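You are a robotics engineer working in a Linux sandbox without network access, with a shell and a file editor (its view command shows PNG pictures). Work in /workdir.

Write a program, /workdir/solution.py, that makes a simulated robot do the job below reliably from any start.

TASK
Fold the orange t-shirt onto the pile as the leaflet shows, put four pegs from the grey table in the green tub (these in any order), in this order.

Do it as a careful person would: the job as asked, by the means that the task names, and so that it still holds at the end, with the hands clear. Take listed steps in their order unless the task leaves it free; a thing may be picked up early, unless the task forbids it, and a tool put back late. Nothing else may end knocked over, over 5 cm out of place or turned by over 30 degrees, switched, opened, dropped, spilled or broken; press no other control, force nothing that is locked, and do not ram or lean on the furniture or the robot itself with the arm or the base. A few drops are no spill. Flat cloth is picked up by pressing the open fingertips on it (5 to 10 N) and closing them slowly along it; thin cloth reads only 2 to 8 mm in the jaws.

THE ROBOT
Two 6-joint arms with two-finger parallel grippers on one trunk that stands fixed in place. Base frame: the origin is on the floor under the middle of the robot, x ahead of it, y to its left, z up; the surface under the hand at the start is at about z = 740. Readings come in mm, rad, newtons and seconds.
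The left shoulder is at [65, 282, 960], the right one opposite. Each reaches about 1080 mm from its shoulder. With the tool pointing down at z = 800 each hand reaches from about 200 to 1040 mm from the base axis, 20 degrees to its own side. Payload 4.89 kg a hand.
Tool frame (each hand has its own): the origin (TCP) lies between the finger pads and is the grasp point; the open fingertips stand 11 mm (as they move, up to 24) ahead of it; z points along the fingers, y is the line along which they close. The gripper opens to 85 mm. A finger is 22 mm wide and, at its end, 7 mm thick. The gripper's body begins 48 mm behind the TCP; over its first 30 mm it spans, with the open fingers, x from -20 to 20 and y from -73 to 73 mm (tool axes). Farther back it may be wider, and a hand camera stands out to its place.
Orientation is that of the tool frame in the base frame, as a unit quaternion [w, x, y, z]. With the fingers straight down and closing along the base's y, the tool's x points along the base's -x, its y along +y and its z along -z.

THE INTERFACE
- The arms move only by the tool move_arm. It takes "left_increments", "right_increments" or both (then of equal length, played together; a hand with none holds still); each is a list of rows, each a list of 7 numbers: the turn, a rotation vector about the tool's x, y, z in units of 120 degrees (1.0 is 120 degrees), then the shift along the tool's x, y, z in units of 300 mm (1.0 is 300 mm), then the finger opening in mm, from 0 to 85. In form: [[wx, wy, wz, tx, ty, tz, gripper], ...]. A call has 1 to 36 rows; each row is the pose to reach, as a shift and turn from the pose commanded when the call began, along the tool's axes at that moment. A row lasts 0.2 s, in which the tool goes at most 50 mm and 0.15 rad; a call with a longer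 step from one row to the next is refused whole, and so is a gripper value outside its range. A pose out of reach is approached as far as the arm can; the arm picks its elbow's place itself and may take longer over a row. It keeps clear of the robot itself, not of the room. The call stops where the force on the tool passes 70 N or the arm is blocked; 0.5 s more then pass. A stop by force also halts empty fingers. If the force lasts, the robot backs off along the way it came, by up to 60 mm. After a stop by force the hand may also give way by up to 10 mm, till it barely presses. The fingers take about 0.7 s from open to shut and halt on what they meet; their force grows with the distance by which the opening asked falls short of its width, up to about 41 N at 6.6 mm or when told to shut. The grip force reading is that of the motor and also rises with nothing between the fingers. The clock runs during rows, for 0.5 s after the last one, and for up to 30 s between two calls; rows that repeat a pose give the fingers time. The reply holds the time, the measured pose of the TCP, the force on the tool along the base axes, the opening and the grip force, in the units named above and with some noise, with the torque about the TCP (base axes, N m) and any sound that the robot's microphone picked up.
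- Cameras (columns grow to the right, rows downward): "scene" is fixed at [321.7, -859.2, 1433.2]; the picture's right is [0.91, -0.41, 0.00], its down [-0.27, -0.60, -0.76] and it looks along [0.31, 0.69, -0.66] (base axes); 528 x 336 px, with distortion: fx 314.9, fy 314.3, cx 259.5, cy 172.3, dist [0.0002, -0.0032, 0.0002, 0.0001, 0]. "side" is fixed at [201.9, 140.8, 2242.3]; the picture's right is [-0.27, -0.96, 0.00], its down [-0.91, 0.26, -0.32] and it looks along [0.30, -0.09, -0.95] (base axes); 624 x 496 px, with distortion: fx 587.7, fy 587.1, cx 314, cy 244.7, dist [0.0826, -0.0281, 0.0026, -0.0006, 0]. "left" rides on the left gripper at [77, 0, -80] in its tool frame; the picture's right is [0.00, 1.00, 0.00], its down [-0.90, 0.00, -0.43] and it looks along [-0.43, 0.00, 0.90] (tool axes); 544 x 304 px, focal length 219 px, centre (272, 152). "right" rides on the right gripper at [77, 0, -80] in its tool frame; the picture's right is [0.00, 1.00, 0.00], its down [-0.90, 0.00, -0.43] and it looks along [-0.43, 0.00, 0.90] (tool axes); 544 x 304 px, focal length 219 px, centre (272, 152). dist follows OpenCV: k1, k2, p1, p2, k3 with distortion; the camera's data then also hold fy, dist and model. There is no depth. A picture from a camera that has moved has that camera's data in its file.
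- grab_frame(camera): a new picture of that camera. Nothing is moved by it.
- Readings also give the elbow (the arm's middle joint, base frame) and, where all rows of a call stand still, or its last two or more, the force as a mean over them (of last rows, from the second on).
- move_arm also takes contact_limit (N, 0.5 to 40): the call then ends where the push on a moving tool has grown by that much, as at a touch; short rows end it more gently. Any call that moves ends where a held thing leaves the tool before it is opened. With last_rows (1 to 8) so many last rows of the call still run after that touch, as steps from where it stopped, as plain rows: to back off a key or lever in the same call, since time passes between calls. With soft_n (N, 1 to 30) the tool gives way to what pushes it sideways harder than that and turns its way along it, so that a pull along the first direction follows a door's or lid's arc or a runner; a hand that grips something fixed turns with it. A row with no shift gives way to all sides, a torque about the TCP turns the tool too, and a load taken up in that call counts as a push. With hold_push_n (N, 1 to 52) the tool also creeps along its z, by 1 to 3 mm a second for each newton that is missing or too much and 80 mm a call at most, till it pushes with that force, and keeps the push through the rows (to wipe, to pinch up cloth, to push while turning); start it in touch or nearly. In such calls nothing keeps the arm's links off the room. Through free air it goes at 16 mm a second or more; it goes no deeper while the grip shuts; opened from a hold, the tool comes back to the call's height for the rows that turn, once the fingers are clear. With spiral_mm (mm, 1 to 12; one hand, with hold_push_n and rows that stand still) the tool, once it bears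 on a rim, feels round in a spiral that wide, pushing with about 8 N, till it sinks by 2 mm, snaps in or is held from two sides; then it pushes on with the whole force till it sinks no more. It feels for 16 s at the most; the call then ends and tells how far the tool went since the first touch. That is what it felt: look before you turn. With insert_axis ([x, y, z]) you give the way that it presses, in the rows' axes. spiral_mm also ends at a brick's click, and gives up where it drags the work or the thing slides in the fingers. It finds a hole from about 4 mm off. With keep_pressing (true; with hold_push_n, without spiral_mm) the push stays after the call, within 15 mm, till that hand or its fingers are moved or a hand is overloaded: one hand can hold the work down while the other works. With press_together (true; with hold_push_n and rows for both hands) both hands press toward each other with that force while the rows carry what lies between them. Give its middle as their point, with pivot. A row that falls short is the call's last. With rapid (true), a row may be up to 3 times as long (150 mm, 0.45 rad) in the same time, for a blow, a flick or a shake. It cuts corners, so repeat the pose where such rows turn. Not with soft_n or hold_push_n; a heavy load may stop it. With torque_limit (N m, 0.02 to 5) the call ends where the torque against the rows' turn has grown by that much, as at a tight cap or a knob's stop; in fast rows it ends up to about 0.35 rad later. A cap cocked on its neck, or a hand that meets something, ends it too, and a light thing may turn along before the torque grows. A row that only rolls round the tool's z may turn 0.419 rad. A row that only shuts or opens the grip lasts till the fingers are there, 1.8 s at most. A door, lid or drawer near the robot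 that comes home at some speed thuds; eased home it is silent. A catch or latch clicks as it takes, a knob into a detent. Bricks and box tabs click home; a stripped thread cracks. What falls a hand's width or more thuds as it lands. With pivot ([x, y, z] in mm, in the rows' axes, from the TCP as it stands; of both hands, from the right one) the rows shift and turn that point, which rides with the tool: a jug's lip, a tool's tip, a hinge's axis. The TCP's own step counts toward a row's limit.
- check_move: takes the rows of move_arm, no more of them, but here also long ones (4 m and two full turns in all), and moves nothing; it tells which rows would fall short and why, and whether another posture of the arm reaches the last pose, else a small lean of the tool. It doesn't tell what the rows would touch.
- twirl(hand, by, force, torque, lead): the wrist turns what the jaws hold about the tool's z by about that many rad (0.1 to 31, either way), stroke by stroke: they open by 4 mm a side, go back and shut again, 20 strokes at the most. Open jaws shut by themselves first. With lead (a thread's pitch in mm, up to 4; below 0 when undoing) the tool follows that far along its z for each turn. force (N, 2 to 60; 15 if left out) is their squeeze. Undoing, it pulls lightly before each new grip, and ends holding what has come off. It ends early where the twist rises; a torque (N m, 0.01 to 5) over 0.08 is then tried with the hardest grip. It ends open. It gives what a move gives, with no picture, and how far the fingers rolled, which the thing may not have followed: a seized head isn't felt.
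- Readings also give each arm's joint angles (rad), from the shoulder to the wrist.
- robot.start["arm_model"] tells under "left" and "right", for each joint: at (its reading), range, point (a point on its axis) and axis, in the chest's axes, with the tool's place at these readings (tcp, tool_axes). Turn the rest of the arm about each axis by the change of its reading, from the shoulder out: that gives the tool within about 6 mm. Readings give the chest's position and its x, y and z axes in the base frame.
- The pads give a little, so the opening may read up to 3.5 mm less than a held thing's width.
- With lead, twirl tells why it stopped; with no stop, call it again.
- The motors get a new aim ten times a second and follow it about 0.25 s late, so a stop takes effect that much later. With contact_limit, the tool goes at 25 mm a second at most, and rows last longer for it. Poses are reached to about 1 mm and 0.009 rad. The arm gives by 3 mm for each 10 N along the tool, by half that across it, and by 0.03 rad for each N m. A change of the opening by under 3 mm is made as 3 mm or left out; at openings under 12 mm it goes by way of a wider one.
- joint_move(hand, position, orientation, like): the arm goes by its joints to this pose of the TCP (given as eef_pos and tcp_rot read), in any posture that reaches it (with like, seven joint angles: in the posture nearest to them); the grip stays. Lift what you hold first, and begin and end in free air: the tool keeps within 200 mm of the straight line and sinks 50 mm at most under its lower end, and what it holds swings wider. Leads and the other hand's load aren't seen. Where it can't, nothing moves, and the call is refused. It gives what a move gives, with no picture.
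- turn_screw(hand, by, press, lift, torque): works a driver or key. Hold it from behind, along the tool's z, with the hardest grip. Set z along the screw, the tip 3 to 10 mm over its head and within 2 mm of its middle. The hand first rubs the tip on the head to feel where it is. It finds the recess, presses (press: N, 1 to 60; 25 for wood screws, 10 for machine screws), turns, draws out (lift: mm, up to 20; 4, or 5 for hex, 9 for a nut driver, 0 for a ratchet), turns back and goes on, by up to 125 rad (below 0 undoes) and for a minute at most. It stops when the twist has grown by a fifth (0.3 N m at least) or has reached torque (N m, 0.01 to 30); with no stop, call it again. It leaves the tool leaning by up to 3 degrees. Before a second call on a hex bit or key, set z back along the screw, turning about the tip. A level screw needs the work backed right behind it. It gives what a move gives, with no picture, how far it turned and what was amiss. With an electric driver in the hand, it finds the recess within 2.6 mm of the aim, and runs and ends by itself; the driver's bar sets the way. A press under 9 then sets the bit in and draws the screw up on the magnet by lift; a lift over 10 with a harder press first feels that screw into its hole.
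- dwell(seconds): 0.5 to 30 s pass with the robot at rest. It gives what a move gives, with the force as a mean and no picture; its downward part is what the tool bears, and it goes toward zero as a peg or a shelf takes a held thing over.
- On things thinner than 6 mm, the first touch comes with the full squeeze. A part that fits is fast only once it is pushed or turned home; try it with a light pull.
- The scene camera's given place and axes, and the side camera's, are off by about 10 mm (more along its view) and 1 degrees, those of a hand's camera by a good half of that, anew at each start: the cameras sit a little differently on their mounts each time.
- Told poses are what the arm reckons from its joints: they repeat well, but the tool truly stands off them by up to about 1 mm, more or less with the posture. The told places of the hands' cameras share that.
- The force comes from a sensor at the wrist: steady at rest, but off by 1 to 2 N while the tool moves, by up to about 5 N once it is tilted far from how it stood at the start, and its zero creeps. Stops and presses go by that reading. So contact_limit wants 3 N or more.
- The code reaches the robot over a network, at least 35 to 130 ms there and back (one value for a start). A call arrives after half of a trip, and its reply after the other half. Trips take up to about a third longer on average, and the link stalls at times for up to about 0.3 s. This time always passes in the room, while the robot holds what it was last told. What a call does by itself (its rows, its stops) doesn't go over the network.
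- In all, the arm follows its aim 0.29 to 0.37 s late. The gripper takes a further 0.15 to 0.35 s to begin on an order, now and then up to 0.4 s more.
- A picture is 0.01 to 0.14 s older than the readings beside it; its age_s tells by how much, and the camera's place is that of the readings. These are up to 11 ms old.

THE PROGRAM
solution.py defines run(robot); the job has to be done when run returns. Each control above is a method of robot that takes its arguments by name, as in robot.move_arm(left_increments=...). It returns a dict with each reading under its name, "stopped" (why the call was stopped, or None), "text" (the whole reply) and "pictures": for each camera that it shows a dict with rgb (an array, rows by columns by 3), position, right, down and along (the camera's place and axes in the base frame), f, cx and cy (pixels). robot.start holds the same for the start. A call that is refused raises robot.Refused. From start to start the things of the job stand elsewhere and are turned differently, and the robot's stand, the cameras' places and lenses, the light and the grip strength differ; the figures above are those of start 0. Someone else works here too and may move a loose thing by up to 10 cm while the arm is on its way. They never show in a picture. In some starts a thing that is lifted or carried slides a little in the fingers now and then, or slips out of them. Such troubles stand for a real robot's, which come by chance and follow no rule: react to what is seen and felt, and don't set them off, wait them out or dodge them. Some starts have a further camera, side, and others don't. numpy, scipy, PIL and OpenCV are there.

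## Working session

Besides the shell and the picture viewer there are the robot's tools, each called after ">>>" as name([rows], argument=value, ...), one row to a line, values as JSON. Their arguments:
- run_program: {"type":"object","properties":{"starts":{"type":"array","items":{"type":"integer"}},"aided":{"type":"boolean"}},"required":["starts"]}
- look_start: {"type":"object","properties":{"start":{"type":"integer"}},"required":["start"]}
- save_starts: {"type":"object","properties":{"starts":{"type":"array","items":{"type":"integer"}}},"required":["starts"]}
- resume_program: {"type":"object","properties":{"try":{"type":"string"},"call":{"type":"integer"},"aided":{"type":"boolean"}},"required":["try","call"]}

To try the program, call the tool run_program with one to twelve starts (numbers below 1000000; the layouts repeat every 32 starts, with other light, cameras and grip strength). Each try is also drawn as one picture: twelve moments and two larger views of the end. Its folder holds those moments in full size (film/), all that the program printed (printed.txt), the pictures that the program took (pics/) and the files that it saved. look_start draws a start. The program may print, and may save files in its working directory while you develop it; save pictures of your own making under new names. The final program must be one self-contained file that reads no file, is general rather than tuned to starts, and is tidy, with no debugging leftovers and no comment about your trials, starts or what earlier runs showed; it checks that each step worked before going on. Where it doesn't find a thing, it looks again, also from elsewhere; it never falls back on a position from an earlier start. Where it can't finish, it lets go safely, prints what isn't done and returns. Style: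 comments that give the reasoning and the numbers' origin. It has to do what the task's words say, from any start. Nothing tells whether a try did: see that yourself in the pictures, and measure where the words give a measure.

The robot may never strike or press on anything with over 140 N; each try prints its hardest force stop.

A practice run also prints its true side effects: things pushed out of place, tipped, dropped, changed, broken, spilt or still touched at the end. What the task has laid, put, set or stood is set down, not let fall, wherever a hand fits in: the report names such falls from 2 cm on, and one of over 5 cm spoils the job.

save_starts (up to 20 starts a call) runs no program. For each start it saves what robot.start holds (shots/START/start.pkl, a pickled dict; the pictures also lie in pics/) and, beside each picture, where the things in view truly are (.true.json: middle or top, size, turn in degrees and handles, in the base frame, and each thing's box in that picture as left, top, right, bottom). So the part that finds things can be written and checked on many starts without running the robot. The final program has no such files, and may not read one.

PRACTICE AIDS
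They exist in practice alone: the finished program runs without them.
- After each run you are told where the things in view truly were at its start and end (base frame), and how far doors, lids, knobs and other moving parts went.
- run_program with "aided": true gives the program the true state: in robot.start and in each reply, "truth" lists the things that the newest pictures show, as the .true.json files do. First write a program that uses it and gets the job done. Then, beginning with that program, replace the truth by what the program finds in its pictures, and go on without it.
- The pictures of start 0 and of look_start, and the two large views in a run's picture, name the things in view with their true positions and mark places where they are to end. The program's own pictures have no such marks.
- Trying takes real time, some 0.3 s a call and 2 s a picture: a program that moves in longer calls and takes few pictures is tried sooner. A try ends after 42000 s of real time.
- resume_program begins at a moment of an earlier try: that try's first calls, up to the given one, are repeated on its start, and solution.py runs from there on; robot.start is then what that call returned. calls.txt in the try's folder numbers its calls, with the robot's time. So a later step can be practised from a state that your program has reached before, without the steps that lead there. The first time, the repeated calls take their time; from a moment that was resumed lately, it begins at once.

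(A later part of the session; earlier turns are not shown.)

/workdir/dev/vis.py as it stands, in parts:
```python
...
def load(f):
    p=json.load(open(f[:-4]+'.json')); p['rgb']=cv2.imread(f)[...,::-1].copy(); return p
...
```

View /tmp/m.png

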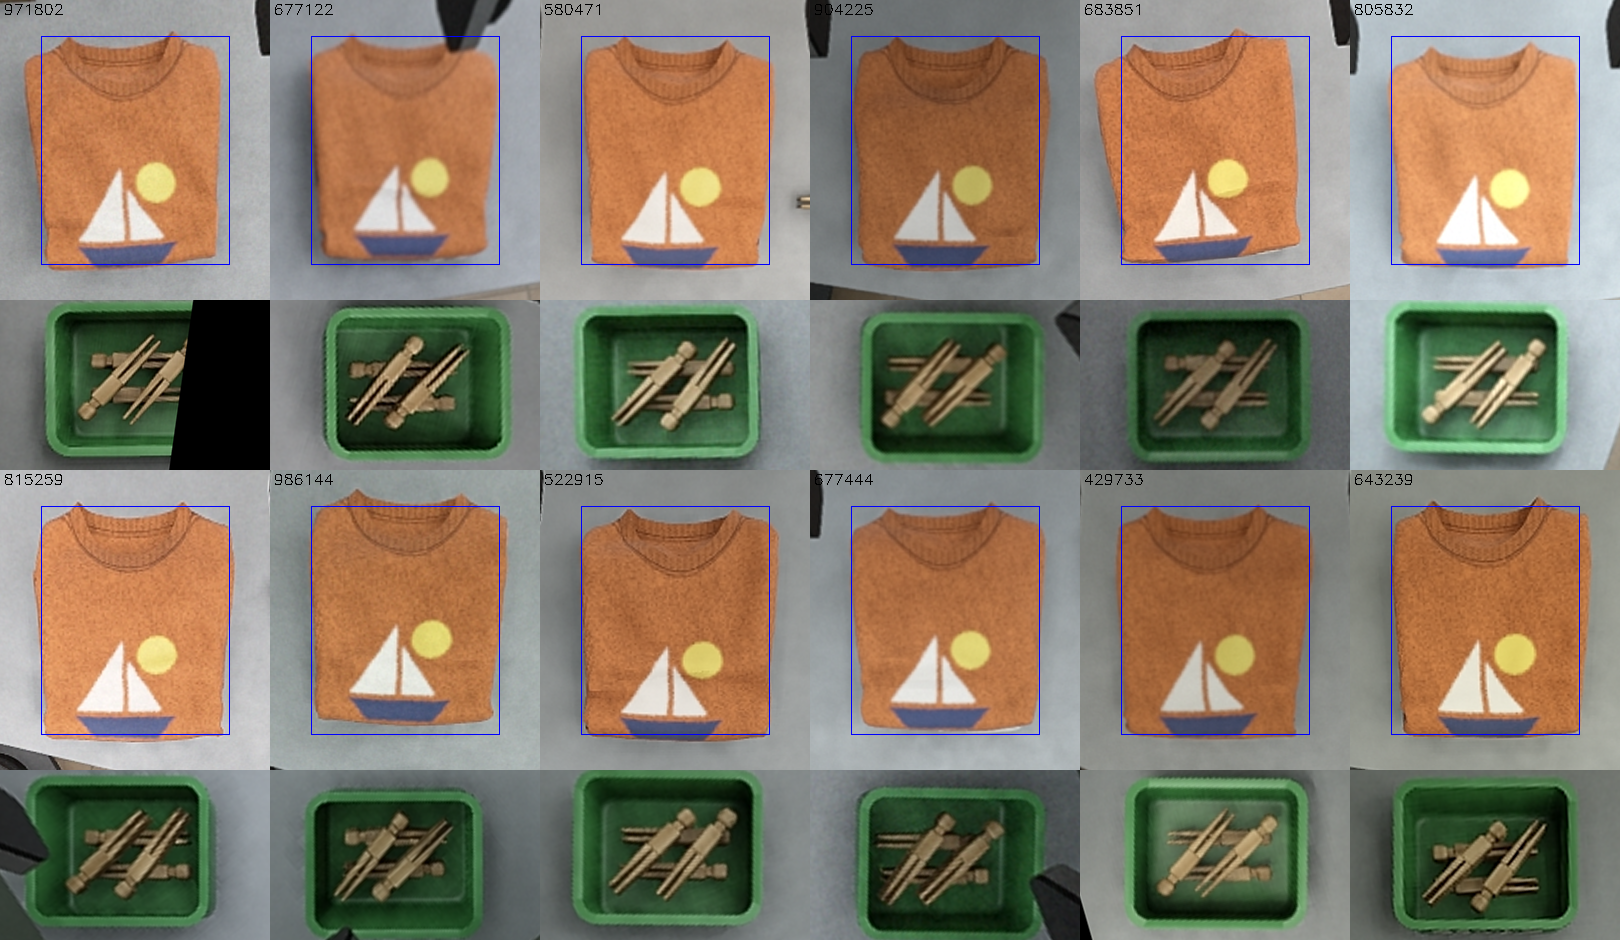

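```bash
cd /workdir; cat src/f_pegs.py; awk 'length>100' solution.py | wc -l; python - <<'EOF'
import random,glob
used={int(p.split('start')[-1]) for p in glob.glob('/workdir/runs/*_start*')}
random.seed(4039)
def fresh(l):
    while True:
        n=random.randrange(3000,31000)*32+l
        if n not in used: return n
print([fresh(l) for l in (6,12,15,21,25,31,11,26,23,2)])
print([n in used for n in (843977, 709066, 606925, 824366,583344, 491441, 561522, 882451, 548852, 554678, 417880, 421596, 635645, 641950)])
EOF
```

```text
# ---------------------------------------------------------------------------------------- pegs

# Places in the tub as (a, b, turn, height): two side by side on its floor, with room for a
# finger between them, and two across those. Farther out the knuckles would meet the rim.
TUB_PLACES = ((0, 16, 0, 3), (0, -16, 0, 3), (20, 0, 45, 19), (-20, 0, 45, 19))
PEG_OPENING = 40


def peg_grasp(work, hand, peg):
    """The most upright pose at the peg that the arm reaches and that has room; None if none has.

    A lean along the peg costs little. A lean across it lifts one finger and counts double.
    """
    others = [block(PEG, other, PEG_TOP) for other in work.pegs if other is not peg]
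    room, best, least = work.room(*others, pegs=False), None, np.inf
    for along, across, a in product(range(-45, 46, 5), range(-25, 26, 5), (0, 15, -15)):
        cost = abs(along) + 2 * abs(across) + 0.5 * abs(a)
        axes = turn(peg.v, along) @ upright(hand, peg.v, across)
        # Shut on the peg, the fingertips' lowest corner is 2 mm above the table.
        z = 2 + Pose(peg.origin, axes, PEG_TOP - 2).droop
        pose = pose_at(peg.at(a, 0, z), axes, PEG_OPENING)
        if cost < least and spare_reach(hand, pose) > 4:
            margin = clearance(room, hand, pose)
            cost += 3 * max(0, 15 - margin)
            if margin > 0 and cost < least:
                best, least = pose, cost
    return best


def pick_peg(work, hand, peg):
    """Takes a peg and lifts it. Gives the pose of the grasp and the peg's frame."""
    arms = work.arms
    for _ in range(3):
        # From close above, the peg is measured again, till it is where the hand was bound for.
        grasp = peg_grasp(work, hand, peg)
        if grasp is None:
            raise Trouble("a peg can't be reached")
        work.travel({hand: backed(grasp, 70)._replace(opening=60)})
        expected, found = peg.origin, find_pegs(arms.view(hand))
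        peg = min(found, key=lambda p: np.linalg.norm(p.origin - expected), default=None)
        if peg is None or np.linalg.norm(peg.origin - expected) > 120:
            raise Trouble("a peg is not where it was")
        work.pegs = [peg] + [other for other in work.pegs
                             if cdist([other.origin], [expected, peg.origin]).min() > 12]
        if np.linalg.norm(peg.origin - expected) < 12:
            break
    grasp = peg_grasp(work, hand, peg)
    if grasp is None:
        raise Trouble("a peg can't be reached")
    arms.go({hand: [backed(grasp, 22)] * 2})
    arms.go({hand: [grasp]}, contact_limit=8)
    arms.go({hand: [arms.pose[hand]._replace(opening=0.0)] * 4})
    if not 9 < arms.width(hand) < 20:
        raise Trouble("the fingers missed a peg")
    grasp = arms.pose[hand]
    work.pegs.remove(peg)
    arms.go({hand: [backed(grasp, 45)]}, speed=150)
    return grasp, peg


def holding(hand, grasp, peg, place, z):
    """The pose that has the peg at `place` and z higher than it lay. Of the two turns about the
    upright that do so, it takes that with the camera where `upright` has it."""
    poses = []
    for yaw in (place.yaw - peg.yaw, place.yaw - peg.yaw + 180):
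        spin = turn(UP, yaw)
        tip = place.origin + spin @ (grasp.tip - peg.origin) + UP * z
        poses.append(pose_at(tip, spin @ grasp.axes))
    return max(poses, key=lambda pose: pose.axes[:, 0] @ vec(-1, 0.6 * SIDE[hand], 0))


def carry_peg(work, hand, goal):
    """Carries low, and round the pile: a peg that slips then falls on the table, and not far."""
    vias = [work.front.at(a, b) for a, b in product((60, 220, 380), range(-600, 601, 150))]
    work.arms.travel({hand: goal}, work.room(block(PILE * 1.2, work.pile, 130)), 80, vias)
    if work.arms.width(hand) < 9:
        raise Trouble("a peg slipped from the fingers")


def set_down(work, hand, pose):
    """Lowers the peg till it touches, at most 6 mm past `pose`, and lets it go there. If it
    touches over 25 mm too early it is on the tub's rim, and is kept."""
    arms = work.arms
    # The stop comes 0.3 s after the touch and the table is hard, so the last rows are short.
    way = [pose._replace(place=pose.place + UP * z) for z in np.linspace(6, -6, 9)]
    arms.go({hand: way}, contact_limit=4)
    if arms.pose[hand].place[2] > pose.place[2] + 25:
        return False
    down = arms.pose[hand]._replace(opening=26.0)
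    arms.go({hand: [down] * 4 + [pose_at(level(down.tip, 110), down.axes, 26.0)]}, speed=150)
    return True


def pass_on(work, hand, peg):
    """Lays a peg on the free place where the shirt was, within easy reach of both hands."""
    grasp, peg = pick_peg(work, hand, peg)
    room = work.room()
    places = [Frame(work.front.at(a, b), peg.yaw + yaw)
              for a, b, yaw in product((120, 200, 280), (-100, 0, 100), range(0, 180, 45))]

    def fit(place):
        pose = holding(hand, grasp, peg, place, 25)
        straight = [pose_at(place.origin, upright(h, place.v)) for h in HANDS]
        return (min(clearance(room, hand, pose), spare_reach(hand, pose),
                    *(spare_reach(h, p) for h, p in zip(HANDS, straight))) - 0.1 * tilt(pose))

    place = max(places, key=fit)
    carry_peg(work, hand, holding(hand, grasp, peg, place, 15))
    if not set_down(work, hand, holding(hand, grasp, peg, place, 0)):
        raise Trouble("something lies where a peg was to be set down")
    work.pegs.append(place)
    work.stand_by(hand)
    return place


def put_in_tub(work, hand, peg, slot):
    grasp, peg = pick_peg(work, hand, peg)
    a, b, yaw, z = slot
    for _ in range(4):
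        # The tub is measured from above the place; if it has moved, the hand follows it.
        expected = work.tub
        carry_peg(work, hand, holding(hand, grasp, peg, expected.moved(a, b, yaw), 85))
        work.tub, share = fit_outline([work.arms.view(hand)], "green", TUB, expected, TUB_TOP)
        if share < 0.35:
            work.tub = expected
            above = work.front.moved(*work.front.local(expected.origin)[:2]).at(-40, 0, 300)
            carry_peg(work, hand, pose_at(above, upright(hand, work.front.v)))
            tub, share = find_outline([work.arms.view(hand)], "green", TUB, TUB_TOP)
            work.tub = tub if share > 0.4 else expected
        elif np.linalg.norm(work.tub.origin - expected.origin) < 15:
            place = work.tub.moved(a, b, yaw)
            work.arms.go({hand: [holding(hand, grasp, peg, place, TUB_TOP + 12)]})
            if set_down(work, hand, holding(hand, grasp, peg, place, z)):
                return
    raise Trouble("a peg can't be set down in the tub")


def move_peg(work, peg, slot):
    """The hand next to the tub puts the peg in. A peg that this hand can't take upright is first
    passed on, since a leaning hand doesn't fit into the tub."""

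    def bother(hand):
        """The hand's lean at the peg; each mm that it comes too near the other arm adds 1."""
        grasp = peg_grasp(work, hand, peg)
        if grasp is None:
            return np.inf
        return tilt(grasp) + max(0, 80 - gap({**work.waiting(*HANDS), hand: grasp}))

    filler = nearer_hand(work.tub)
    if bother(filler) > 8:
        hand = min(HANDS, key=bother)
        if hand != filler:
            work.stand_by(filler)
        peg = pass_on(work, hand, peg)
    put_in_tub(work, filler, peg, slot)


def clear_pegs(work):
    """Puts the pegs in the tub, till four went in and a look round shows none on the table."""
    count = 0
    for shift in (0, 60, 0, -40, 0, 60, 0, -40):
        work.look_round(shift)
        if count >= 4 and not work.pegs:
            work.undone.remove(PEGS_UNDONE)
            return
        try:
            work.stand_by(*HANDS)
            while work.pegs:
                peg = min(work.pegs, key=lambda p: np.linalg.norm(p.origin - work.tub.origin))
                move_peg(work, peg, TUB_PLACES[min(count, 3)])
                count += 1
        except Trouble as trouble:
            print(f"Looking again, because {trouble}.")
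            work.let_go()
    raise Trouble(f"{count} pegs went in and {len(work.pegs)} more are to be seen")


def run(robot):
    work = Workplace(robot)
    try:
        work.find_shirt()
        work.find_things()
        fold_shirt(work)
        pile_shirt(work)
        clear_pegs(work)
    except (Trouble, robot.Refused) as trouble:
        print(f"Giving up, because {trouble}.")
        try:
            work.let_go()
        except (Trouble, robot.Refused) as trouble:
            print(f"The hands could not be drawn clear: {trouble}.")
    if work.undone:
        print(f"Not done: {'; '.join(sorted(work.undone))}.")
    else:
        print("The shirt is on the pile and the pegs are in the tub.")
0
[303878, 477228, 524975, 842389, 393817, 920511, 245547, 219962, 319767, 212738]
[False, False, False, False, False, False, False, False, False, False, False, False, False, False]
```

>>> run_program(starts=[843977,709066,606925,824366,583344,491441,561522,882451,548852,554678,417880,421596])

```text
start 843977: the program ran to its end; ended at 324 s after 183 calls; force stops 0; side effects: none; picture: runs/040_start843977/film.png
truly, at the start (base frame, mm): orange t-shirt middle [671.0, 20.0, 742.0], its own corners (two of the hem, then the upper outer ends) [[431.0, 174.0, 742.0], [449.0, -158.0, 742.0], [799.0, -226.0, 743.0], [773.0, 278.0, 743.0]], the middle of its top edge [874.0, 31.0, 742.0], 100% lying open; peg middle [760.0, -322.0, 748.0], turned 89.0 degrees; green tub top [614.0, 533.0, 743.0], turned 46.0 degrees; peg middle [896.0, 476.0, 748.0], turned -119.0 degrees; peg middle [968.0, -340.0, 748.0], turned -40.0 degrees; peg middle [976.0, 320.0, 748.0], turned -118.0 degrees; green tub middle [614.0, 533.0, 767.0], turned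 46.0 degrees; folded t-shirt middle [593.0, -340.0, 771.0], turned -87.0 degrees; folded t-shirt middle [594.0, -347.0, 750.0], turned -90.0 degrees
truly, at the end (base frame, mm): orange t-shirt middle [575.0, -338.0, 795.0], its own corners (two of the hem, then the upper outer ends) [[656.0, -291.0, 785.0], [656.0, -358.0, 785.0], [624.0, -283.0, 803.0], [623.0, -381.0, 801.0]], the middle of its top edge [697.0, -327.0, 783.0], 29% lying open; peg middle [630.0, 523.0, 752.0], turned 45.0 degrees; green tub top [614.0, 533.0, 743.0], turned 46.0 degrees; peg middle [605.0, 546.0, 752.0], turned 46.0 degrees; peg middle [596.0, 520.0, 768.0], turned 97.0 degrees; peg middle [628.0, 549.0, 768.0], turned -89.0 degrees; leaflet middle [1060.0, -57.0, 873.0], turned -86.0 degrees
The shirt's edges (near, far, right, left) are off the pile's by [ 5. -2. -1.  6.] mm.
The shirt is on the pile and the pegs are in the tub.

start 709066: the program ran to its end; ended at 334 s after 184 calls; force stops 0; side effects: none; picture: runs/040_start709066/film.png
truly, at the start (base frame, mm): orange t-shirt middle [671.0, -30.0, 742.0], its own corners (two of the hem, then the upper outer ends) [[431.0, 124.0, 742.0], [449.0, -208.0, 742.0], [799.0, -276.0, 743.0], [773.0, 228.0, 743.0]], the middle of its top edge [874.0, -19.0, 742.0], 100% lying open; peg middle [964.0, -315.0, 748.0], turned -115.0 degrees; green tub top [563.0, 263.0, 743.0], turned -76.0 degrees; peg middle [1008.0, -525.0, 748.0], turned -19.0 degrees; peg middle [636.0, 533.0, 748.0], turned 83.0 degrees; peg middle [915.0, 406.0, 748.0], turned 169.0 degrees; green tub middle [563.0, 263.0, 767.0], turned -76.0 degrees; folded t-shirt middle [585.0, -415.0, 771.0], turned -100.0 degrees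; folded t-shirt middle [582.0, -428.0, 750.0], turned -102.0 degrees
truly, at the end (base frame, mm): orange t-shirt middle [572.0, -410.0, 793.0], its own corners (two of the hem, then the upper outer ends) [[663.0, -393.0, 794.0], [653.0, -456.0, 791.0], [633.0, -379.0, 794.0], [608.0, -462.0, 796.0]], the middle of its top edge [692.0, -421.0, 783.0], 29% lying open; peg middle [583.0, 270.0, 752.0], turned 106.0 degrees; green tub top [565.0, 264.0, 743.0], turned -74.0 degrees; peg middle [549.0, 260.0, 752.0], turned 106.0 degrees; peg middle [568.0, 242.0, 768.0], turned -24.0 degrees; peg middle [560.0, 284.0, 768.0], turned -29.0 degrees; leaflet middle [1088.0, 39.0, 873.0], turned -95.0 degrees
The shirt's edges (near, far, right, left) are off the pile's by [ 0. -1. -0. 11.] mm.
The shirt is on the pile and the pegs are in the tub.

start 606925: the program ran to its end; ended at 332 s after 183 calls; force stops 0; side effects: none; picture: runs/040_start606925/film.png
truly, at the start (base frame, mm): orange t-shirt middle [571.0, 20.0, 742.0], its own corners (two of the hem, then the upper outer ends) [[331.0, 174.0, 742.0], [349.0, -158.0, 742.0], [699.0, -226.0, 743.0], [673.0, 278.0, 743.0]], the middle of its top edge [774.0, 31.0, 742.0], 100% lying open; peg middle [981.0, -454.0, 748.0], turned -80.0 degrees; green tub top [436.0, 488.0, 743.0], turned 0.0 degrees; peg middle [735.0, -471.0, 748.0], turned -120.0 degrees; peg middle [920.0, 512.0, 748.0], turned 15.0 degrees; peg middle [659.0, 381.0, 748.0], turned -31.0 degrees; folded t-shirt middle [534.0, -349.0, 771.0], turned -85.0 degrees; folded t-shirt middle [536.0, -355.0, 750.0], turned -88.0 degrees; leaflet middle [971.0, 57.0, 873.0], turned -105.0 degrees; green tub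 middle [436.0, 488.0, 767.0], turned 0.0 degrees
truly, at the end (base frame, mm): orange t-shirt middle [524.0, -351.0, 793.0], its own corners (two of the hem, then the upper outer ends) [[620.0, -296.0, 786.0], [619.0, -383.0, 788.0], [568.0, -301.0, 792.0], [566.0, -406.0, 799.0]], the middle of its top edge [642.0, -346.0, 783.0], 28% lying open; peg middle [436.0, 471.0, 752.0], turned -1.0 degrees; peg middle [431.0, 507.0, 752.0], turned 0.0 degrees; peg middle [414.0, 491.0, 768.0], turned 49.0 degrees; peg middle [458.0, 490.0, 768.0], turned 45.0 degrees; leaflet middle [971.0, 57.0, 873.0], turned -105.0 degrees
The shirt's edges (near, far, right, left) are off the pile's by [-3.  3. 10. -2.] mm.
The shirt is on the pile and the pegs are in the tub.

start 824366: the program ran to its end; ended at 367 s after 193 calls; force stops 0; side effects: none; picture: runs/040_start824366/film.png
truly, at the start (base frame, mm): orange t-shirt middle [650.0, 3.0, 742.0], its own corners (two of the hem, then the upper outer ends) [[403.0, 144.0, 742.0], [437.0, -187.0, 742.0], [790.0, -237.0, 743.0], [738.0, 265.0, 743.0]], the middle of its top edge [852.0, 23.0, 742.0], 100% lying open; peg middle [1020.0, 319.0, 748.0], turned -19.0 degrees; green tub top [683.0, 396.0, 743.0], turned -5.0 degrees; peg middle [905.0, -353.0, 748.0], turned 58.0 degrees; peg middle [803.0, -400.0, 748.0], turned 90.0 degrees; peg middle [453.0, 452.0, 748.0], turned 162.0 degrees; green tub middle [683.0, 396.0, 767.0], turned -5.0 degrees; folded t-shirt middle [519.0, -429.0, 771.0], turned -79.0 degrees; folded t-shirt middle [521.0, -431.0, 750.0], turned -81.0 degrees
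truly, at the end (base frame, mm): orange t-shirt middle [505.0, -428.0, 794.0], its own corners (two of the hem, then the upper outer ends) [[580.0, -366.0, 788.0], [591.0, -458.0, 790.0], [548.0, -378.0, 797.0], [556.0, -468.0, 809.0]], the middle of its top edge [621.0, -394.0, 783.0], 29% lying open; peg middle [680.0, 374.0, 752.0], turned 175.0 degrees; green tub top [683.0, 394.0, 743.0], turned -5.0 degrees; peg middle [681.0, 409.0, 752.0], turned -4.0 degrees; peg middle [664.0, 398.0, 768.0], turned -133.0 degrees; peg middle [702.0, 389.0, 768.0], turned -139.0 degrees; leaflet middle [995.0, -56.0, 873.0], turned -84.0 degrees
The shirt's edges (near, far, right, left) are off the pile's by [ 2. -0.  1.  7.] mm.
The shirt is on the pile and the pegs are in the tub.

start 583344: the program ran to its end; ended at 329 s after 183 calls; force stops 0; side effects: none; picture: runs/040_start583344/film.png
truly, at the start (base frame, mm): orange t-shirt middle [678.0, 89.0, 742.0], its own corners (two of the hem, then the upper outer ends) [[435.0, 239.0, 742.0], [459.0, -93.0, 742.0], [811.0, -154.0, 743.0], [774.0, 349.0, 743.0]], the middle of its top edge [880.0, 104.0, 742.0], 100% lying open; peg middle [889.0, -479.0, 748.0], turned -160.0 degrees; green tub top [601.0, 555.0, 743.0], turned -101.0 degrees; peg middle [901.0, 486.0, 748.0], turned 14.0 degrees; peg middle [554.0, -522.0, 748.0], turned 62.0 degrees; peg middle [772.0, 471.0, 748.0], turned -129.0 degrees; green tub middle [601.0, 555.0, 767.0], turned -101.0 degrees; folded t-shirt middle [662.0, -306.0, 771.0], turned -68.0 degrees; folded t-shirt middle [664.0, -314.0, 750.0], turned -71.0 degrees
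truly, at the end (base frame, mm): orange t-shirt middle [645.0, -308.0, 793.0], its own corners (two of the hem, then the upper outer ends) [[713.0, -238.0, 786.0], [741.0, -308.0, 787.0], [684.0, -249.0, 793.0], [714.0, -332.0, 799.0]], the middle of its top edge [750.0, -254.0, 783.0], 29% lying open; peg middle [619.0, 551.0, 752.0], turned 79.0 degrees; green tub top [601.0, 555.0, 743.0], turned -101.0 degrees; peg middle [585.0, 557.0, 752.0], turned -101.0 degrees; peg middle [596.0, 530.0, 768.0], turned 130.0 degrees; peg middle [606.0, 573.0, 768.0], turned 124.0 degrees; leaflet middle [1065.0, 178.0, 873.0], turned -94.0 degrees
The shirt's edges (near, far, right, left) are off the pile's by [ 6. -2. -1. 14.] mm.
The shirt is on the pile and the pegs are in the tub.

start 491441: the program ran to its end; ended at 319 s after 183 calls; force stops 0; side effects: none; picture: runs/040_start491441/film.png
truly, at the start (base frame, mm): orange t-shirt middle [621.0, -30.0, 742.0], its own corners (two of the hem, then the upper outer ends) [[381.0, 124.0, 742.0], [399.0, -208.0, 742.0], [749.0, -276.0, 743.0], [723.0, 228.0, 743.0]], the middle of its top edge [824.0, -19.0, 742.0], 100% lying open; peg middle [896.0, 503.0, 748.0], turned -82.0 degrees; green tub top [575.0, 357.0, 743.0], turned 171.0 degrees; peg middle [928.0, -461.0, 748.0], turned 31.0 degrees; peg middle [668.0, -589.0, 748.0], turned -43.0 degrees; peg middle [706.0, 455.0, 748.0], turned 101.0 degrees; green tub middle [575.0, 357.0, 767.0], turned 171.0 degrees; folded t-shirt middle [548.0, -411.0, 771.0], turned -86.0 degrees; folded t-shirt middle [549.0, -418.0, 750.0], turned -89.0 degrees
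truly, at the end (base frame, mm): orange t-shirt middle [535.0, -414.0, 794.0], its own corners (two of the hem, then the upper outer ends) [[623.0, -372.0, 791.0], [625.0, -437.0, 791.0], [575.0, -355.0, 792.0], [578.0, -472.0, 803.0]], the middle of its top edge [654.0, -409.0, 783.0], 28% lying open; peg middle [570.0, 337.0, 752.0], turned 171.0 degrees; green tub top [575.0, 356.0, 743.0], turned 171.0 degrees; peg middle [573.0, 371.0, 752.0], turned -9.0 degrees; peg middle [551.0, 359.0, 768.0], turned 40.0 degrees; peg middle [595.0, 351.0, 768.0], turned 36.0 degrees; leaflet middle [988.0, 68.0, 873.0], turned -94.0 degrees
The shirt's edges (near, far, right, left) are off the pile's by [ 1. -0.  2. -5.] mm.
The shirt is on the pile and the pegs are in the tub.

start 561522: the program ran to its end; ended at 321 s after 183 calls; force stops 0; side effects: none; picture: runs/040_start561522/film.png
truly, at the start (base frame, mm): orange t-shirt middle [671.0, 20.0, 742.0], its own corners (two of the hem, then the upper outer ends) [[431.0, 174.0, 742.0], [449.0, -158.0, 742.0], [799.0, -226.0, 743.0], [773.0, 278.0, 743.0]], the middle of its top edge [874.0, 31.0, 742.0], 100% lying open; peg middle [701.0, 590.0, 748.0], turned 31.0 degrees; green tub top [560.0, 406.0, 743.0], turned -77.0 degrees; peg middle [886.0, -582.0, 748.0], turned 19.0 degrees; peg middle [849.0, 297.0, 748.0], turned -139.0 degrees; peg middle [1110.0, -372.0, 748.0], turned 51.0 degrees; green tub middle [560.0, 406.0, 767.0], turned -77.0 degrees; folded t-shirt middle [678.0, -406.0, 771.0], turned -74.0 degrees; folded t-shirt middle [680.0, -409.0, 750.0], turned -77.0 degrees
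truly, at the end (base frame, mm): orange t-shirt middle [669.0, -405.0, 794.0], its own corners (two of the hem, then the upper outer ends) [[737.0, -348.0, 786.0], [766.0, -421.0, 786.0], [700.0, -355.0, 802.0], [734.0, -439.0, 796.0]], the middle of its top edge [783.0, -367.0, 783.0], 29% lying open; peg middle [582.0, 412.0, 752.0], turned -76.0 degrees; peg middle [548.0, 403.0, 752.0], turned 103.0 degrees; peg middle [565.0, 384.0, 768.0], turned -26.0 degrees; peg middle [558.0, 426.0, 768.0], turned -33.0 degrees; leaflet middle [1024.0, -28.0, 873.0], turned -86.0 degrees
The shirt's edges (near, far, right, left) are off the pile's by [-1.  6. -3.  4.] mm.
The shirt is on the pile and the pegs are in the tub.

start 882451: the program ran to its end; ended at 117 s after 79 calls; force stops 1, the hardest at 70 N; side effects: none; picture: runs/040_start882451/film.png
truly, at the start (base frame, mm): orange t-shirt middle [603.0, 28.0, 742.0], its own corners (two of the hem, then the upper outer ends) [[365.0, 185.0, 742.0], [379.0, -148.0, 742.0], [728.0, -219.0, 743.0], [707.0, 285.0, 743.0]], the middle of its top edge [806.0, 37.0, 742.0], 100% lying open; peg middle [514.0, -556.0, 748.0], turned -49.0 degrees; green tub top [498.0, 394.0, 743.0], turned -125.0 degrees; peg middle [970.0, -511.0, 748.0], turned 8.0 degrees; peg middle [982.0, 395.0, 748.0], turned 135.0 degrees; peg middle [747.0, 420.0, 748.0], turned 161.0 degrees; green tub middle [498.0, 394.0, 767.0], turned -125.0 degrees; folded t-shirt middle [568.0, -348.0, 771.0], turned -85.0 degrees; folded t-shirt middle [570.0, -353.0, 750.0], turned -88.0 degrees
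truly, at the end (base frame, mm): orange t-shirt middle [571.0, 31.0, 743.0], its own corners (two of the hem, then the upper outer ends) [[796.0, 179.0, 752.0], [799.0, -122.0, 754.0], [461.0, -220.0, 743.0], [454.0, 278.0, 744.0]], the middle of its top edge [370.0, 28.0, 742.0], 100% lying open; peg middle [514.0, -556.0, 748.0], turned -49.0 degrees; green tub top [493.0, 385.0, 743.0], turned -123.0 degrees; peg middle [970.0, -511.0, 748.0], turned 8.0 degrees; peg middle [982.0, 395.0, 748.0], turned 135.0 degrees; peg middle [747.0, 420.0, 748.0], turned 161.0 degrees; green tub middle [493.0, 385.0, 767.0], turned -123.0 degrees; leaflet middle [988.0, -96.0, 873.0], turned -77.0 degrees
Looking again, because a move ended early (stopped in row 3 (right hand): the force on the tool passed its limit at 70 N (the readings are from after the stop); the commanded pose is now the measured one).
Looking again, because a move ended early (fell short).
Giving up, because a move ended early (fell short).
Not done: not all pegs are in the tub; the shirt does not lie neatly on the pile.

start 548852: the program ran to its end; ended at 316 s after 183 calls; force stops 0; side effects: none; picture: runs/040_start548852/film.png
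truly, at the start (base frame, mm): orange t-shirt middle [604.0, 66.0, 742.0], its own corners (two of the hem, then the upper outer ends) [[363.0, 219.0, 742.0], [383.0, -113.0, 742.0], [733.0, -179.0, 743.0], [704.0, 325.0, 743.0]], the middle of its top edge [807.0, 78.0, 742.0], 100% lying open; peg middle [947.0, 353.0, 748.0], turned -160.0 degrees; green tub top [571.0, 537.0, 743.0], turned 123.0 degrees; peg middle [934.0, -404.0, 748.0], turned -176.0 degrees; peg middle [483.0, -502.0, 748.0], turned -63.0 degrees; peg middle [819.0, 423.0, 748.0], turned 109.0 degrees; folded t-shirt middle [531.0, -287.0, 771.0], turned -80.0 degrees; folded t-shirt middle [533.0, -289.0, 750.0], turned -82.0 degrees; green tub middle [571.0, 537.0, 767.0], turned 123.0 degrees
truly, at the end (base frame, mm): orange t-shirt middle [520.0, -293.0, 793.0], its own corners (two of the hem, then the upper outer ends) [[600.0, -252.0, 787.0], [609.0, -327.0, 786.0], [562.0, -247.0, 792.0], [570.0, -336.0, 804.0]], the middle of its top edge [641.0, -267.0, 783.0], 29% lying open; peg middle [589.0, 549.0, 752.0], turned 124.0 degrees; peg middle [559.0, 531.0, 752.0], turned 123.0 degrees; peg middle [582.0, 519.0, 768.0], turned 175.0 degrees; peg middle [563.0, 556.0, 768.0], turned -11.0 degrees; leaflet middle [1032.0, -32.0, 873.0], turned -86.0 degrees
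The shirt's edges (near, far, right, left) are off the pile's by [ 1.  8. 11. -4.] mm.
The shirt is on the pile and the pegs are in the tub.

start 554678: the program ran to its end; ended at 345 s after 193 calls; force stops 0; side effects: none; picture: runs/040_start554678/film.png
truly, at the start (base frame, mm): orange t-shirt middle [631.0, -15.0, 742.0], its own corners (two of the hem, then the upper outer ends) [[406.0, 160.0, 742.0], [393.0, -172.0, 742.0], [736.0, -272.0, 743.0], [756.0, 232.0, 743.0]], the middle of its top edge [834.0, -24.0, 742.0], 100% lying open; peg middle [984.0, 402.0, 748.0], turned 64.0 degrees; green tub top [570.0, 336.0, 743.0], turned 173.0 degrees; peg middle [764.0, -449.0, 748.0], turned -151.0 degrees; peg middle [572.0, -621.0, 748.0], turned -163.0 degrees; peg middle [791.0, 468.0, 748.0], turned -40.0 degrees; green tub middle [570.0, 336.0, 767.0], turned 173.0 degrees; folded t-shirt middle [535.0, -427.0, 771.0], turned -74.0 degrees; folded t-shirt middle [537.0, -429.0, 750.0], turned -77.0 degrees
truly, at the end (base frame, mm): orange t-shirt middle [518.0, -427.0, 793.0], its own corners (two of the hem, then the upper outer ends) [[585.0, -377.0, 789.0], [615.0, -439.0, 785.0], [564.0, -368.0, 794.0], [586.0, -459.0, 802.0]], the middle of its top edge [631.0, -386.0, 783.0], 29% lying open; peg middle [567.0, 318.0, 752.0], turned -8.0 degrees; green tub top [570.0, 337.0, 743.0], turned 173.0 degrees; peg middle [573.0, 353.0, 752.0], turned 173.0 degrees; peg middle [548.0, 340.0, 768.0], turned -137.0 degrees; peg middle [591.0, 332.0, 768.0], turned -142.0 degrees; leaflet middle [1009.0, -60.0, 873.0], turned -81.0 degrees
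The shirt's edges (near, far, right, left) are off the pile's by [ 6. -1. -1. 10.] mm.
The shirt is on the pile and the pegs are in the tub.

start 417880: the program ran to its end; ended at 339 s after 183 calls; force stops 0; side effects: none; picture: runs/040_start417880/film.png
truly, at the start (base frame, mm): orange t-shirt middle [711.0, 131.0, 742.0], its own corners (two of the hem, then the upper outer ends) [[484.0, 303.0, 742.0], [476.0, -30.0, 742.0], [820.0, -124.0, 743.0], [832.0, 380.0, 743.0]], the middle of its top edge [914.0, 126.0, 742.0], 100% lying open; peg middle [953.0, -351.0, 748.0], turned 45.0 degrees; green tub top [688.0, 474.0, 743.0], turned 52.0 degrees; peg middle [897.0, 520.0, 748.0], turned -39.0 degrees; peg middle [1072.0, -309.0, 748.0], turned -143.0 degrees; peg middle [848.0, 648.0, 748.0], turned -62.0 degrees; folded t-shirt middle [646.0, -243.0, 771.0], turned -96.0 degrees; green tub middle [688.0, 474.0, 767.0], turned 52.0 degrees; folded t-shirt middle [643.0, -257.0, 750.0], turned -99.0 degrees
truly, at the end (base frame, mm): orange t-shirt middle [630.0, -241.0, 793.0], its own corners (two of the hem, then the upper outer ends) [[724.0, -223.0, 789.0], [707.0, -296.0, 788.0], [680.0, -208.0, 792.0], [660.0, -290.0, 795.0]], the middle of its top edge [751.0, -244.0, 783.0], 29% lying open; peg middle [703.0, 461.0, 752.0], turned 51.0 degrees; green tub top [689.0, 473.0, 743.0], turned 52.0 degrees; peg middle [676.0, 483.0, 752.0], turned 52.0 degrees; peg middle [674.0, 459.0, 768.0], turned -77.0 degrees; peg middle [703.0, 492.0, 768.0], turned 97.0 degrees; leaflet middle [1127.0, 179.0, 873.0], turned -100.0 degrees
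The shirt's edges (near, far, right, left) are off the pile's by [ 6. -1.  4.  2.] mm.
The shirt is on the pile and the pegs are in the tub.

start 421596: the program ran to its end; ended at 337 s after 196 calls; force stops 0; side effects: none; picture: runs/040_start421596/film.png
truly, at the start (base frame, mm): orange t-shirt middle [621.0, 70.0, 742.0], its own corners (two of the hem, then the upper outer ends) [[381.0, 224.0, 742.0], [399.0, -108.0, 742.0], [749.0, -176.0, 743.0], [723.0, 328.0, 743.0]], the middle of its top edge [824.0, 81.0, 742.0], 100% lying open; peg middle [441.0, 591.0, 748.0], turned -167.0 degrees; green tub top [593.0, 451.0, 743.0], turned 29.0 degrees; peg middle [741.0, -225.0, 748.0], turned -17.0 degrees; peg middle [398.0, 447.0, 748.0], turned -79.0 degrees; peg middle [867.0, -196.0, 748.0], turned -59.0 degrees; green tub middle [593.0, 451.0, 767.0], turned 29.0 degrees; folded t-shirt middle [521.0, -309.0, 771.0], turned -98.0 degrees; folded t-shirt middle [518.0, -323.0, 750.0], turned -101.0 degrees
truly, at the end (base frame, mm): orange t-shirt middle [508.0, -309.0, 793.0], its own corners (two of the hem, then the upper outer ends) [[596.0, -287.0, 788.0], [593.0, -346.0, 789.0], [565.0, -274.0, 795.0], [549.0, -371.0, 797.0]], the middle of its top edge [628.0, -330.0, 783.0], 29% lying open; peg middle [600.0, 433.0, 752.0], turned 29.0 degrees; green tub top [594.0, 450.0, 743.0], turned 29.0 degrees; peg middle [585.0, 464.0, 752.0], turned -151.0 degrees; peg middle [572.0, 439.0, 768.0], turned -99.0 degrees; peg middle [611.0, 459.0, 768.0], turned 74.0 degrees; leaflet middle [997.0, 171.0, 873.0], turned -86.0 degrees
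The shirt's edges (near, far, right, left) are off the pile's by [ 0.  2.  6. -4.] mm.
Looking again, because a move ended early (fell short).
The shirt is on the pile and the pegs are in the tub.
```

View /workdir/runs/040_start882451/film.png

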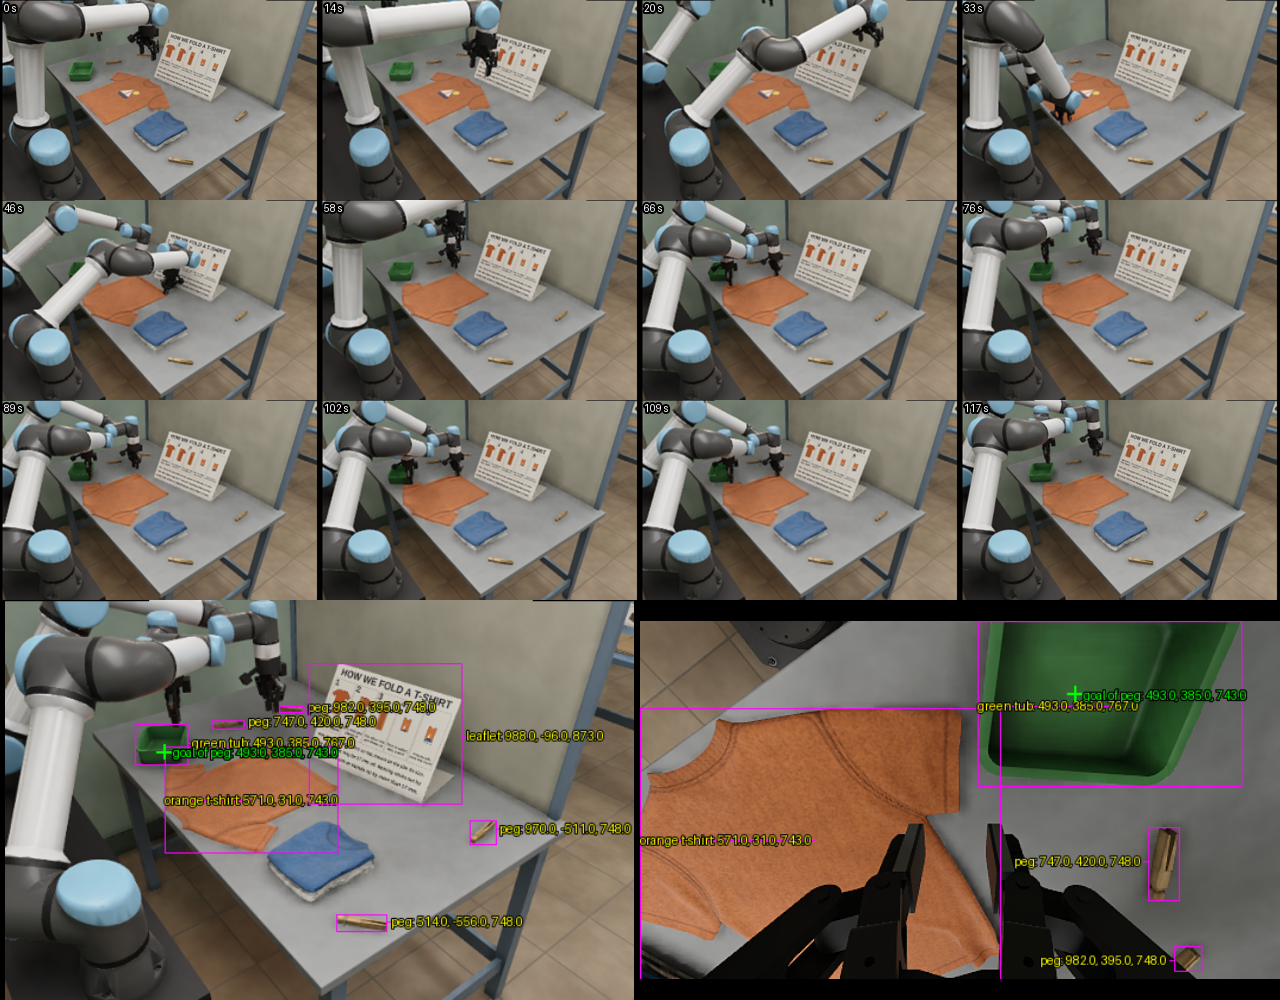

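```bash
cd /workdir; sed -n 28,80p runs/040_start882451/calls.txt | tr '\n' ';'; echo; ls runs/040_start882451/pics/*.png | xargs -n1 basename | tr '\n' ' '; ls runs/040_start882451/film; cat dev/o_text.py; cat dev/replay.py
```

```text
28 30.9 s move_arm;29 31.0 s grab_frame;30 31.2 s grab_frame;31 32.5 s move_arm;32 35.7 s move_arm;33 39.2 s move_arm;34 42.1 s move_arm;35 45.6 s move_arm;36 48.5 s move_arm;37 52.2 s move_arm;38 52.2 s grab_frame;39 52.4 s grab_frame;40 54.0 s move_arm;41 54.1 s grab_frame;42 54.2 s grab_frame;43 57.7 s move_arm;44 61.1 s move_arm;45 61.2 s grab_frame;46 61.3 s grab_frame;47 62.7 s move_arm;48 65.8 s move_arm;49 67.6 s move_arm;50 69.5 s move_arm;51 69.5 s grab_frame;52 71.0 s move_arm;53 71.9 s move_arm;54 74.4 s move_arm;55 76.4 s move_arm;56 79.9 s move_arm;57 82.6 s move_arm;58 82.7 s grab_frame;59 82.8 s grab_frame;60 86.0 s move_arm;61 89.3 s move_arm;62 89.4 s grab_frame;63 89.5 s grab_frame;64 91.1 s move_arm;65 94.2 s move_arm;66 96.0 s move_arm;67 97.9 s move_arm;68 98.0 s grab_frame;69 99.3 s move_arm;70 102.5 s move_arm;71 104.2 s move_arm;72 106.1 s move_arm;73 106.2 s grab_frame;74 107.6 s move_arm;75 108.5 s move_arm;76 111.6 s move_arm;77 113.6 s move_arm;78 115.2 s move_arm;79 116.8 s move_arm;
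000_left.png 000_right.png 000_scene.png 000_side.png 002_left.png 003_right.png 005_left.png 006_right.png 009_left.png 010_right.png 012_left.png 013_right.png 016_left.png 017_right.png 019_left.png 020_right.png 023_left.png 024_right.png 026_left.png 027_right.png 030_left.png 031_right.png 033_left.png 034_right.png 046_left.png 047_right.png 049_left.png 050_right.png 054_right.png 055_left.png 061_right.png 071_left.png 072_right.png 076_right.png 077_left.png 083_right.png 089_right.png 00_0s.png
01_14s.png
02_20s.png
03_33s.png
04_46s.png
05_58s.png
06_66s.png
07_76s.png
08_89s.png
09_102s.png
10_109s.png
11_117s.png


import traceback as _tb
def _where():
    n = [f.name for f in _tb.extract_stack() if f.filename.endswith("solution.py")]
    return ".".join(x for x in n if x not in ("run", "go", "fold_shirt", "pile_shirt", "clear_pegs", "_where", "_run", "move_arm"))
class _R:
    def __init__(s, robot): s.r = robot; s.n = 0
    def __getattr__(s, k): return getattr(s.r, k)
    def grab_frame(s, **k): s.n += 1; return s.r.grab_frame(**k)
    def move_arm(s, **k):
        s.n += 1; r = s.r.move_arm(**k)
        with open("log.txt", "a") as f:
            print(s.n, r["t"], _where(), *[f"{h[0]} p{np.round(r[h+'_eef_pos']).astype(int)} w{r[h+'_grip_width']} f{np.round(r[h+'_contact_force']).astype(int)}" for h in HANDS if h + "_increments" in k], "STOP " + r["stopped"] if r["stopped"] else "",
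                  [l for l in r["text"].split("\n") if l and not l.startswith(("t:", "left_", "right_", "chest", "left joints", "right joints"))] or "", file=f)
        return r
_run = run
def run(robot): _run(_R(robot))
import sys; sys.path[:0]=['/workdir','/workdir/dev']
import solution as S, vis, numpy as np
from stages import pics
class Run:
    def __init__(s,d):
        s.P=pics(d); f=[(('left' if 'left' in f else 'right'),S.View(vis.load(f),85)) for w,f in s.P if w.startswith('find_shirt')]
        sh,_=S.find_outline([v for _,v in f[-8:-6]],'orange',S.SHIRT,1.5); s.shirt,s.mounts=S.calibrate(f[-6:],sh); s.front=s.shirt.moved(433,0,180)
    def views(s,key,opening=85):
        return [S.View(vis.load(f),opening,s.mounts['left' if 'left' in f else 'right']) for w,f in s.P if key in w]
```

```bash
cd /workdir; python - <<'EOF'
import cv2,numpy as np,json
d='runs/040_start882451/pics/'
ims=[]
for n in ('049_left','054_right','061_right','076_right','083_right','089_right'):
    im=cv2.imread(d+n+'.png'); cv2.putText(im,n,(5,15),0,.5,(255,255,0),1); ims.append(im)
    j=json.load(open(d+n+'.json')); print(n,np.round(j['position']),np.round(j['along'],2),np.round(j['right'],2))
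cv2.imwrite('/tmp/m.png',np.vstack([np.hstack(ims[:3]),np.hstack(ims[3:])]))
EOF
```

```text
049_left [ 487.  199. 1221.] [ 0.23  0.   -0.97] [-0.03  1.   -0.  ]
054_right [428. 294. 900.] [ 0.35 -0.25 -0.9 ] [ 0.49  0.87 -0.05]
061_right [424. 290. 898.] [ 0.36 -0.23 -0.9 ] [ 0.48  0.87 -0.03]
076_right [429. 294. 901.] [ 0.35 -0.25 -0.9 ] [ 0.49  0.87 -0.05]
083_right [427. 286. 897.] [ 0.36 -0.22 -0.91] [ 0.49  0.87 -0.02]
089_right [429. 289. 899.] [ 0.37 -0.2  -0.91] [0.48 0.87 0.  ]
```

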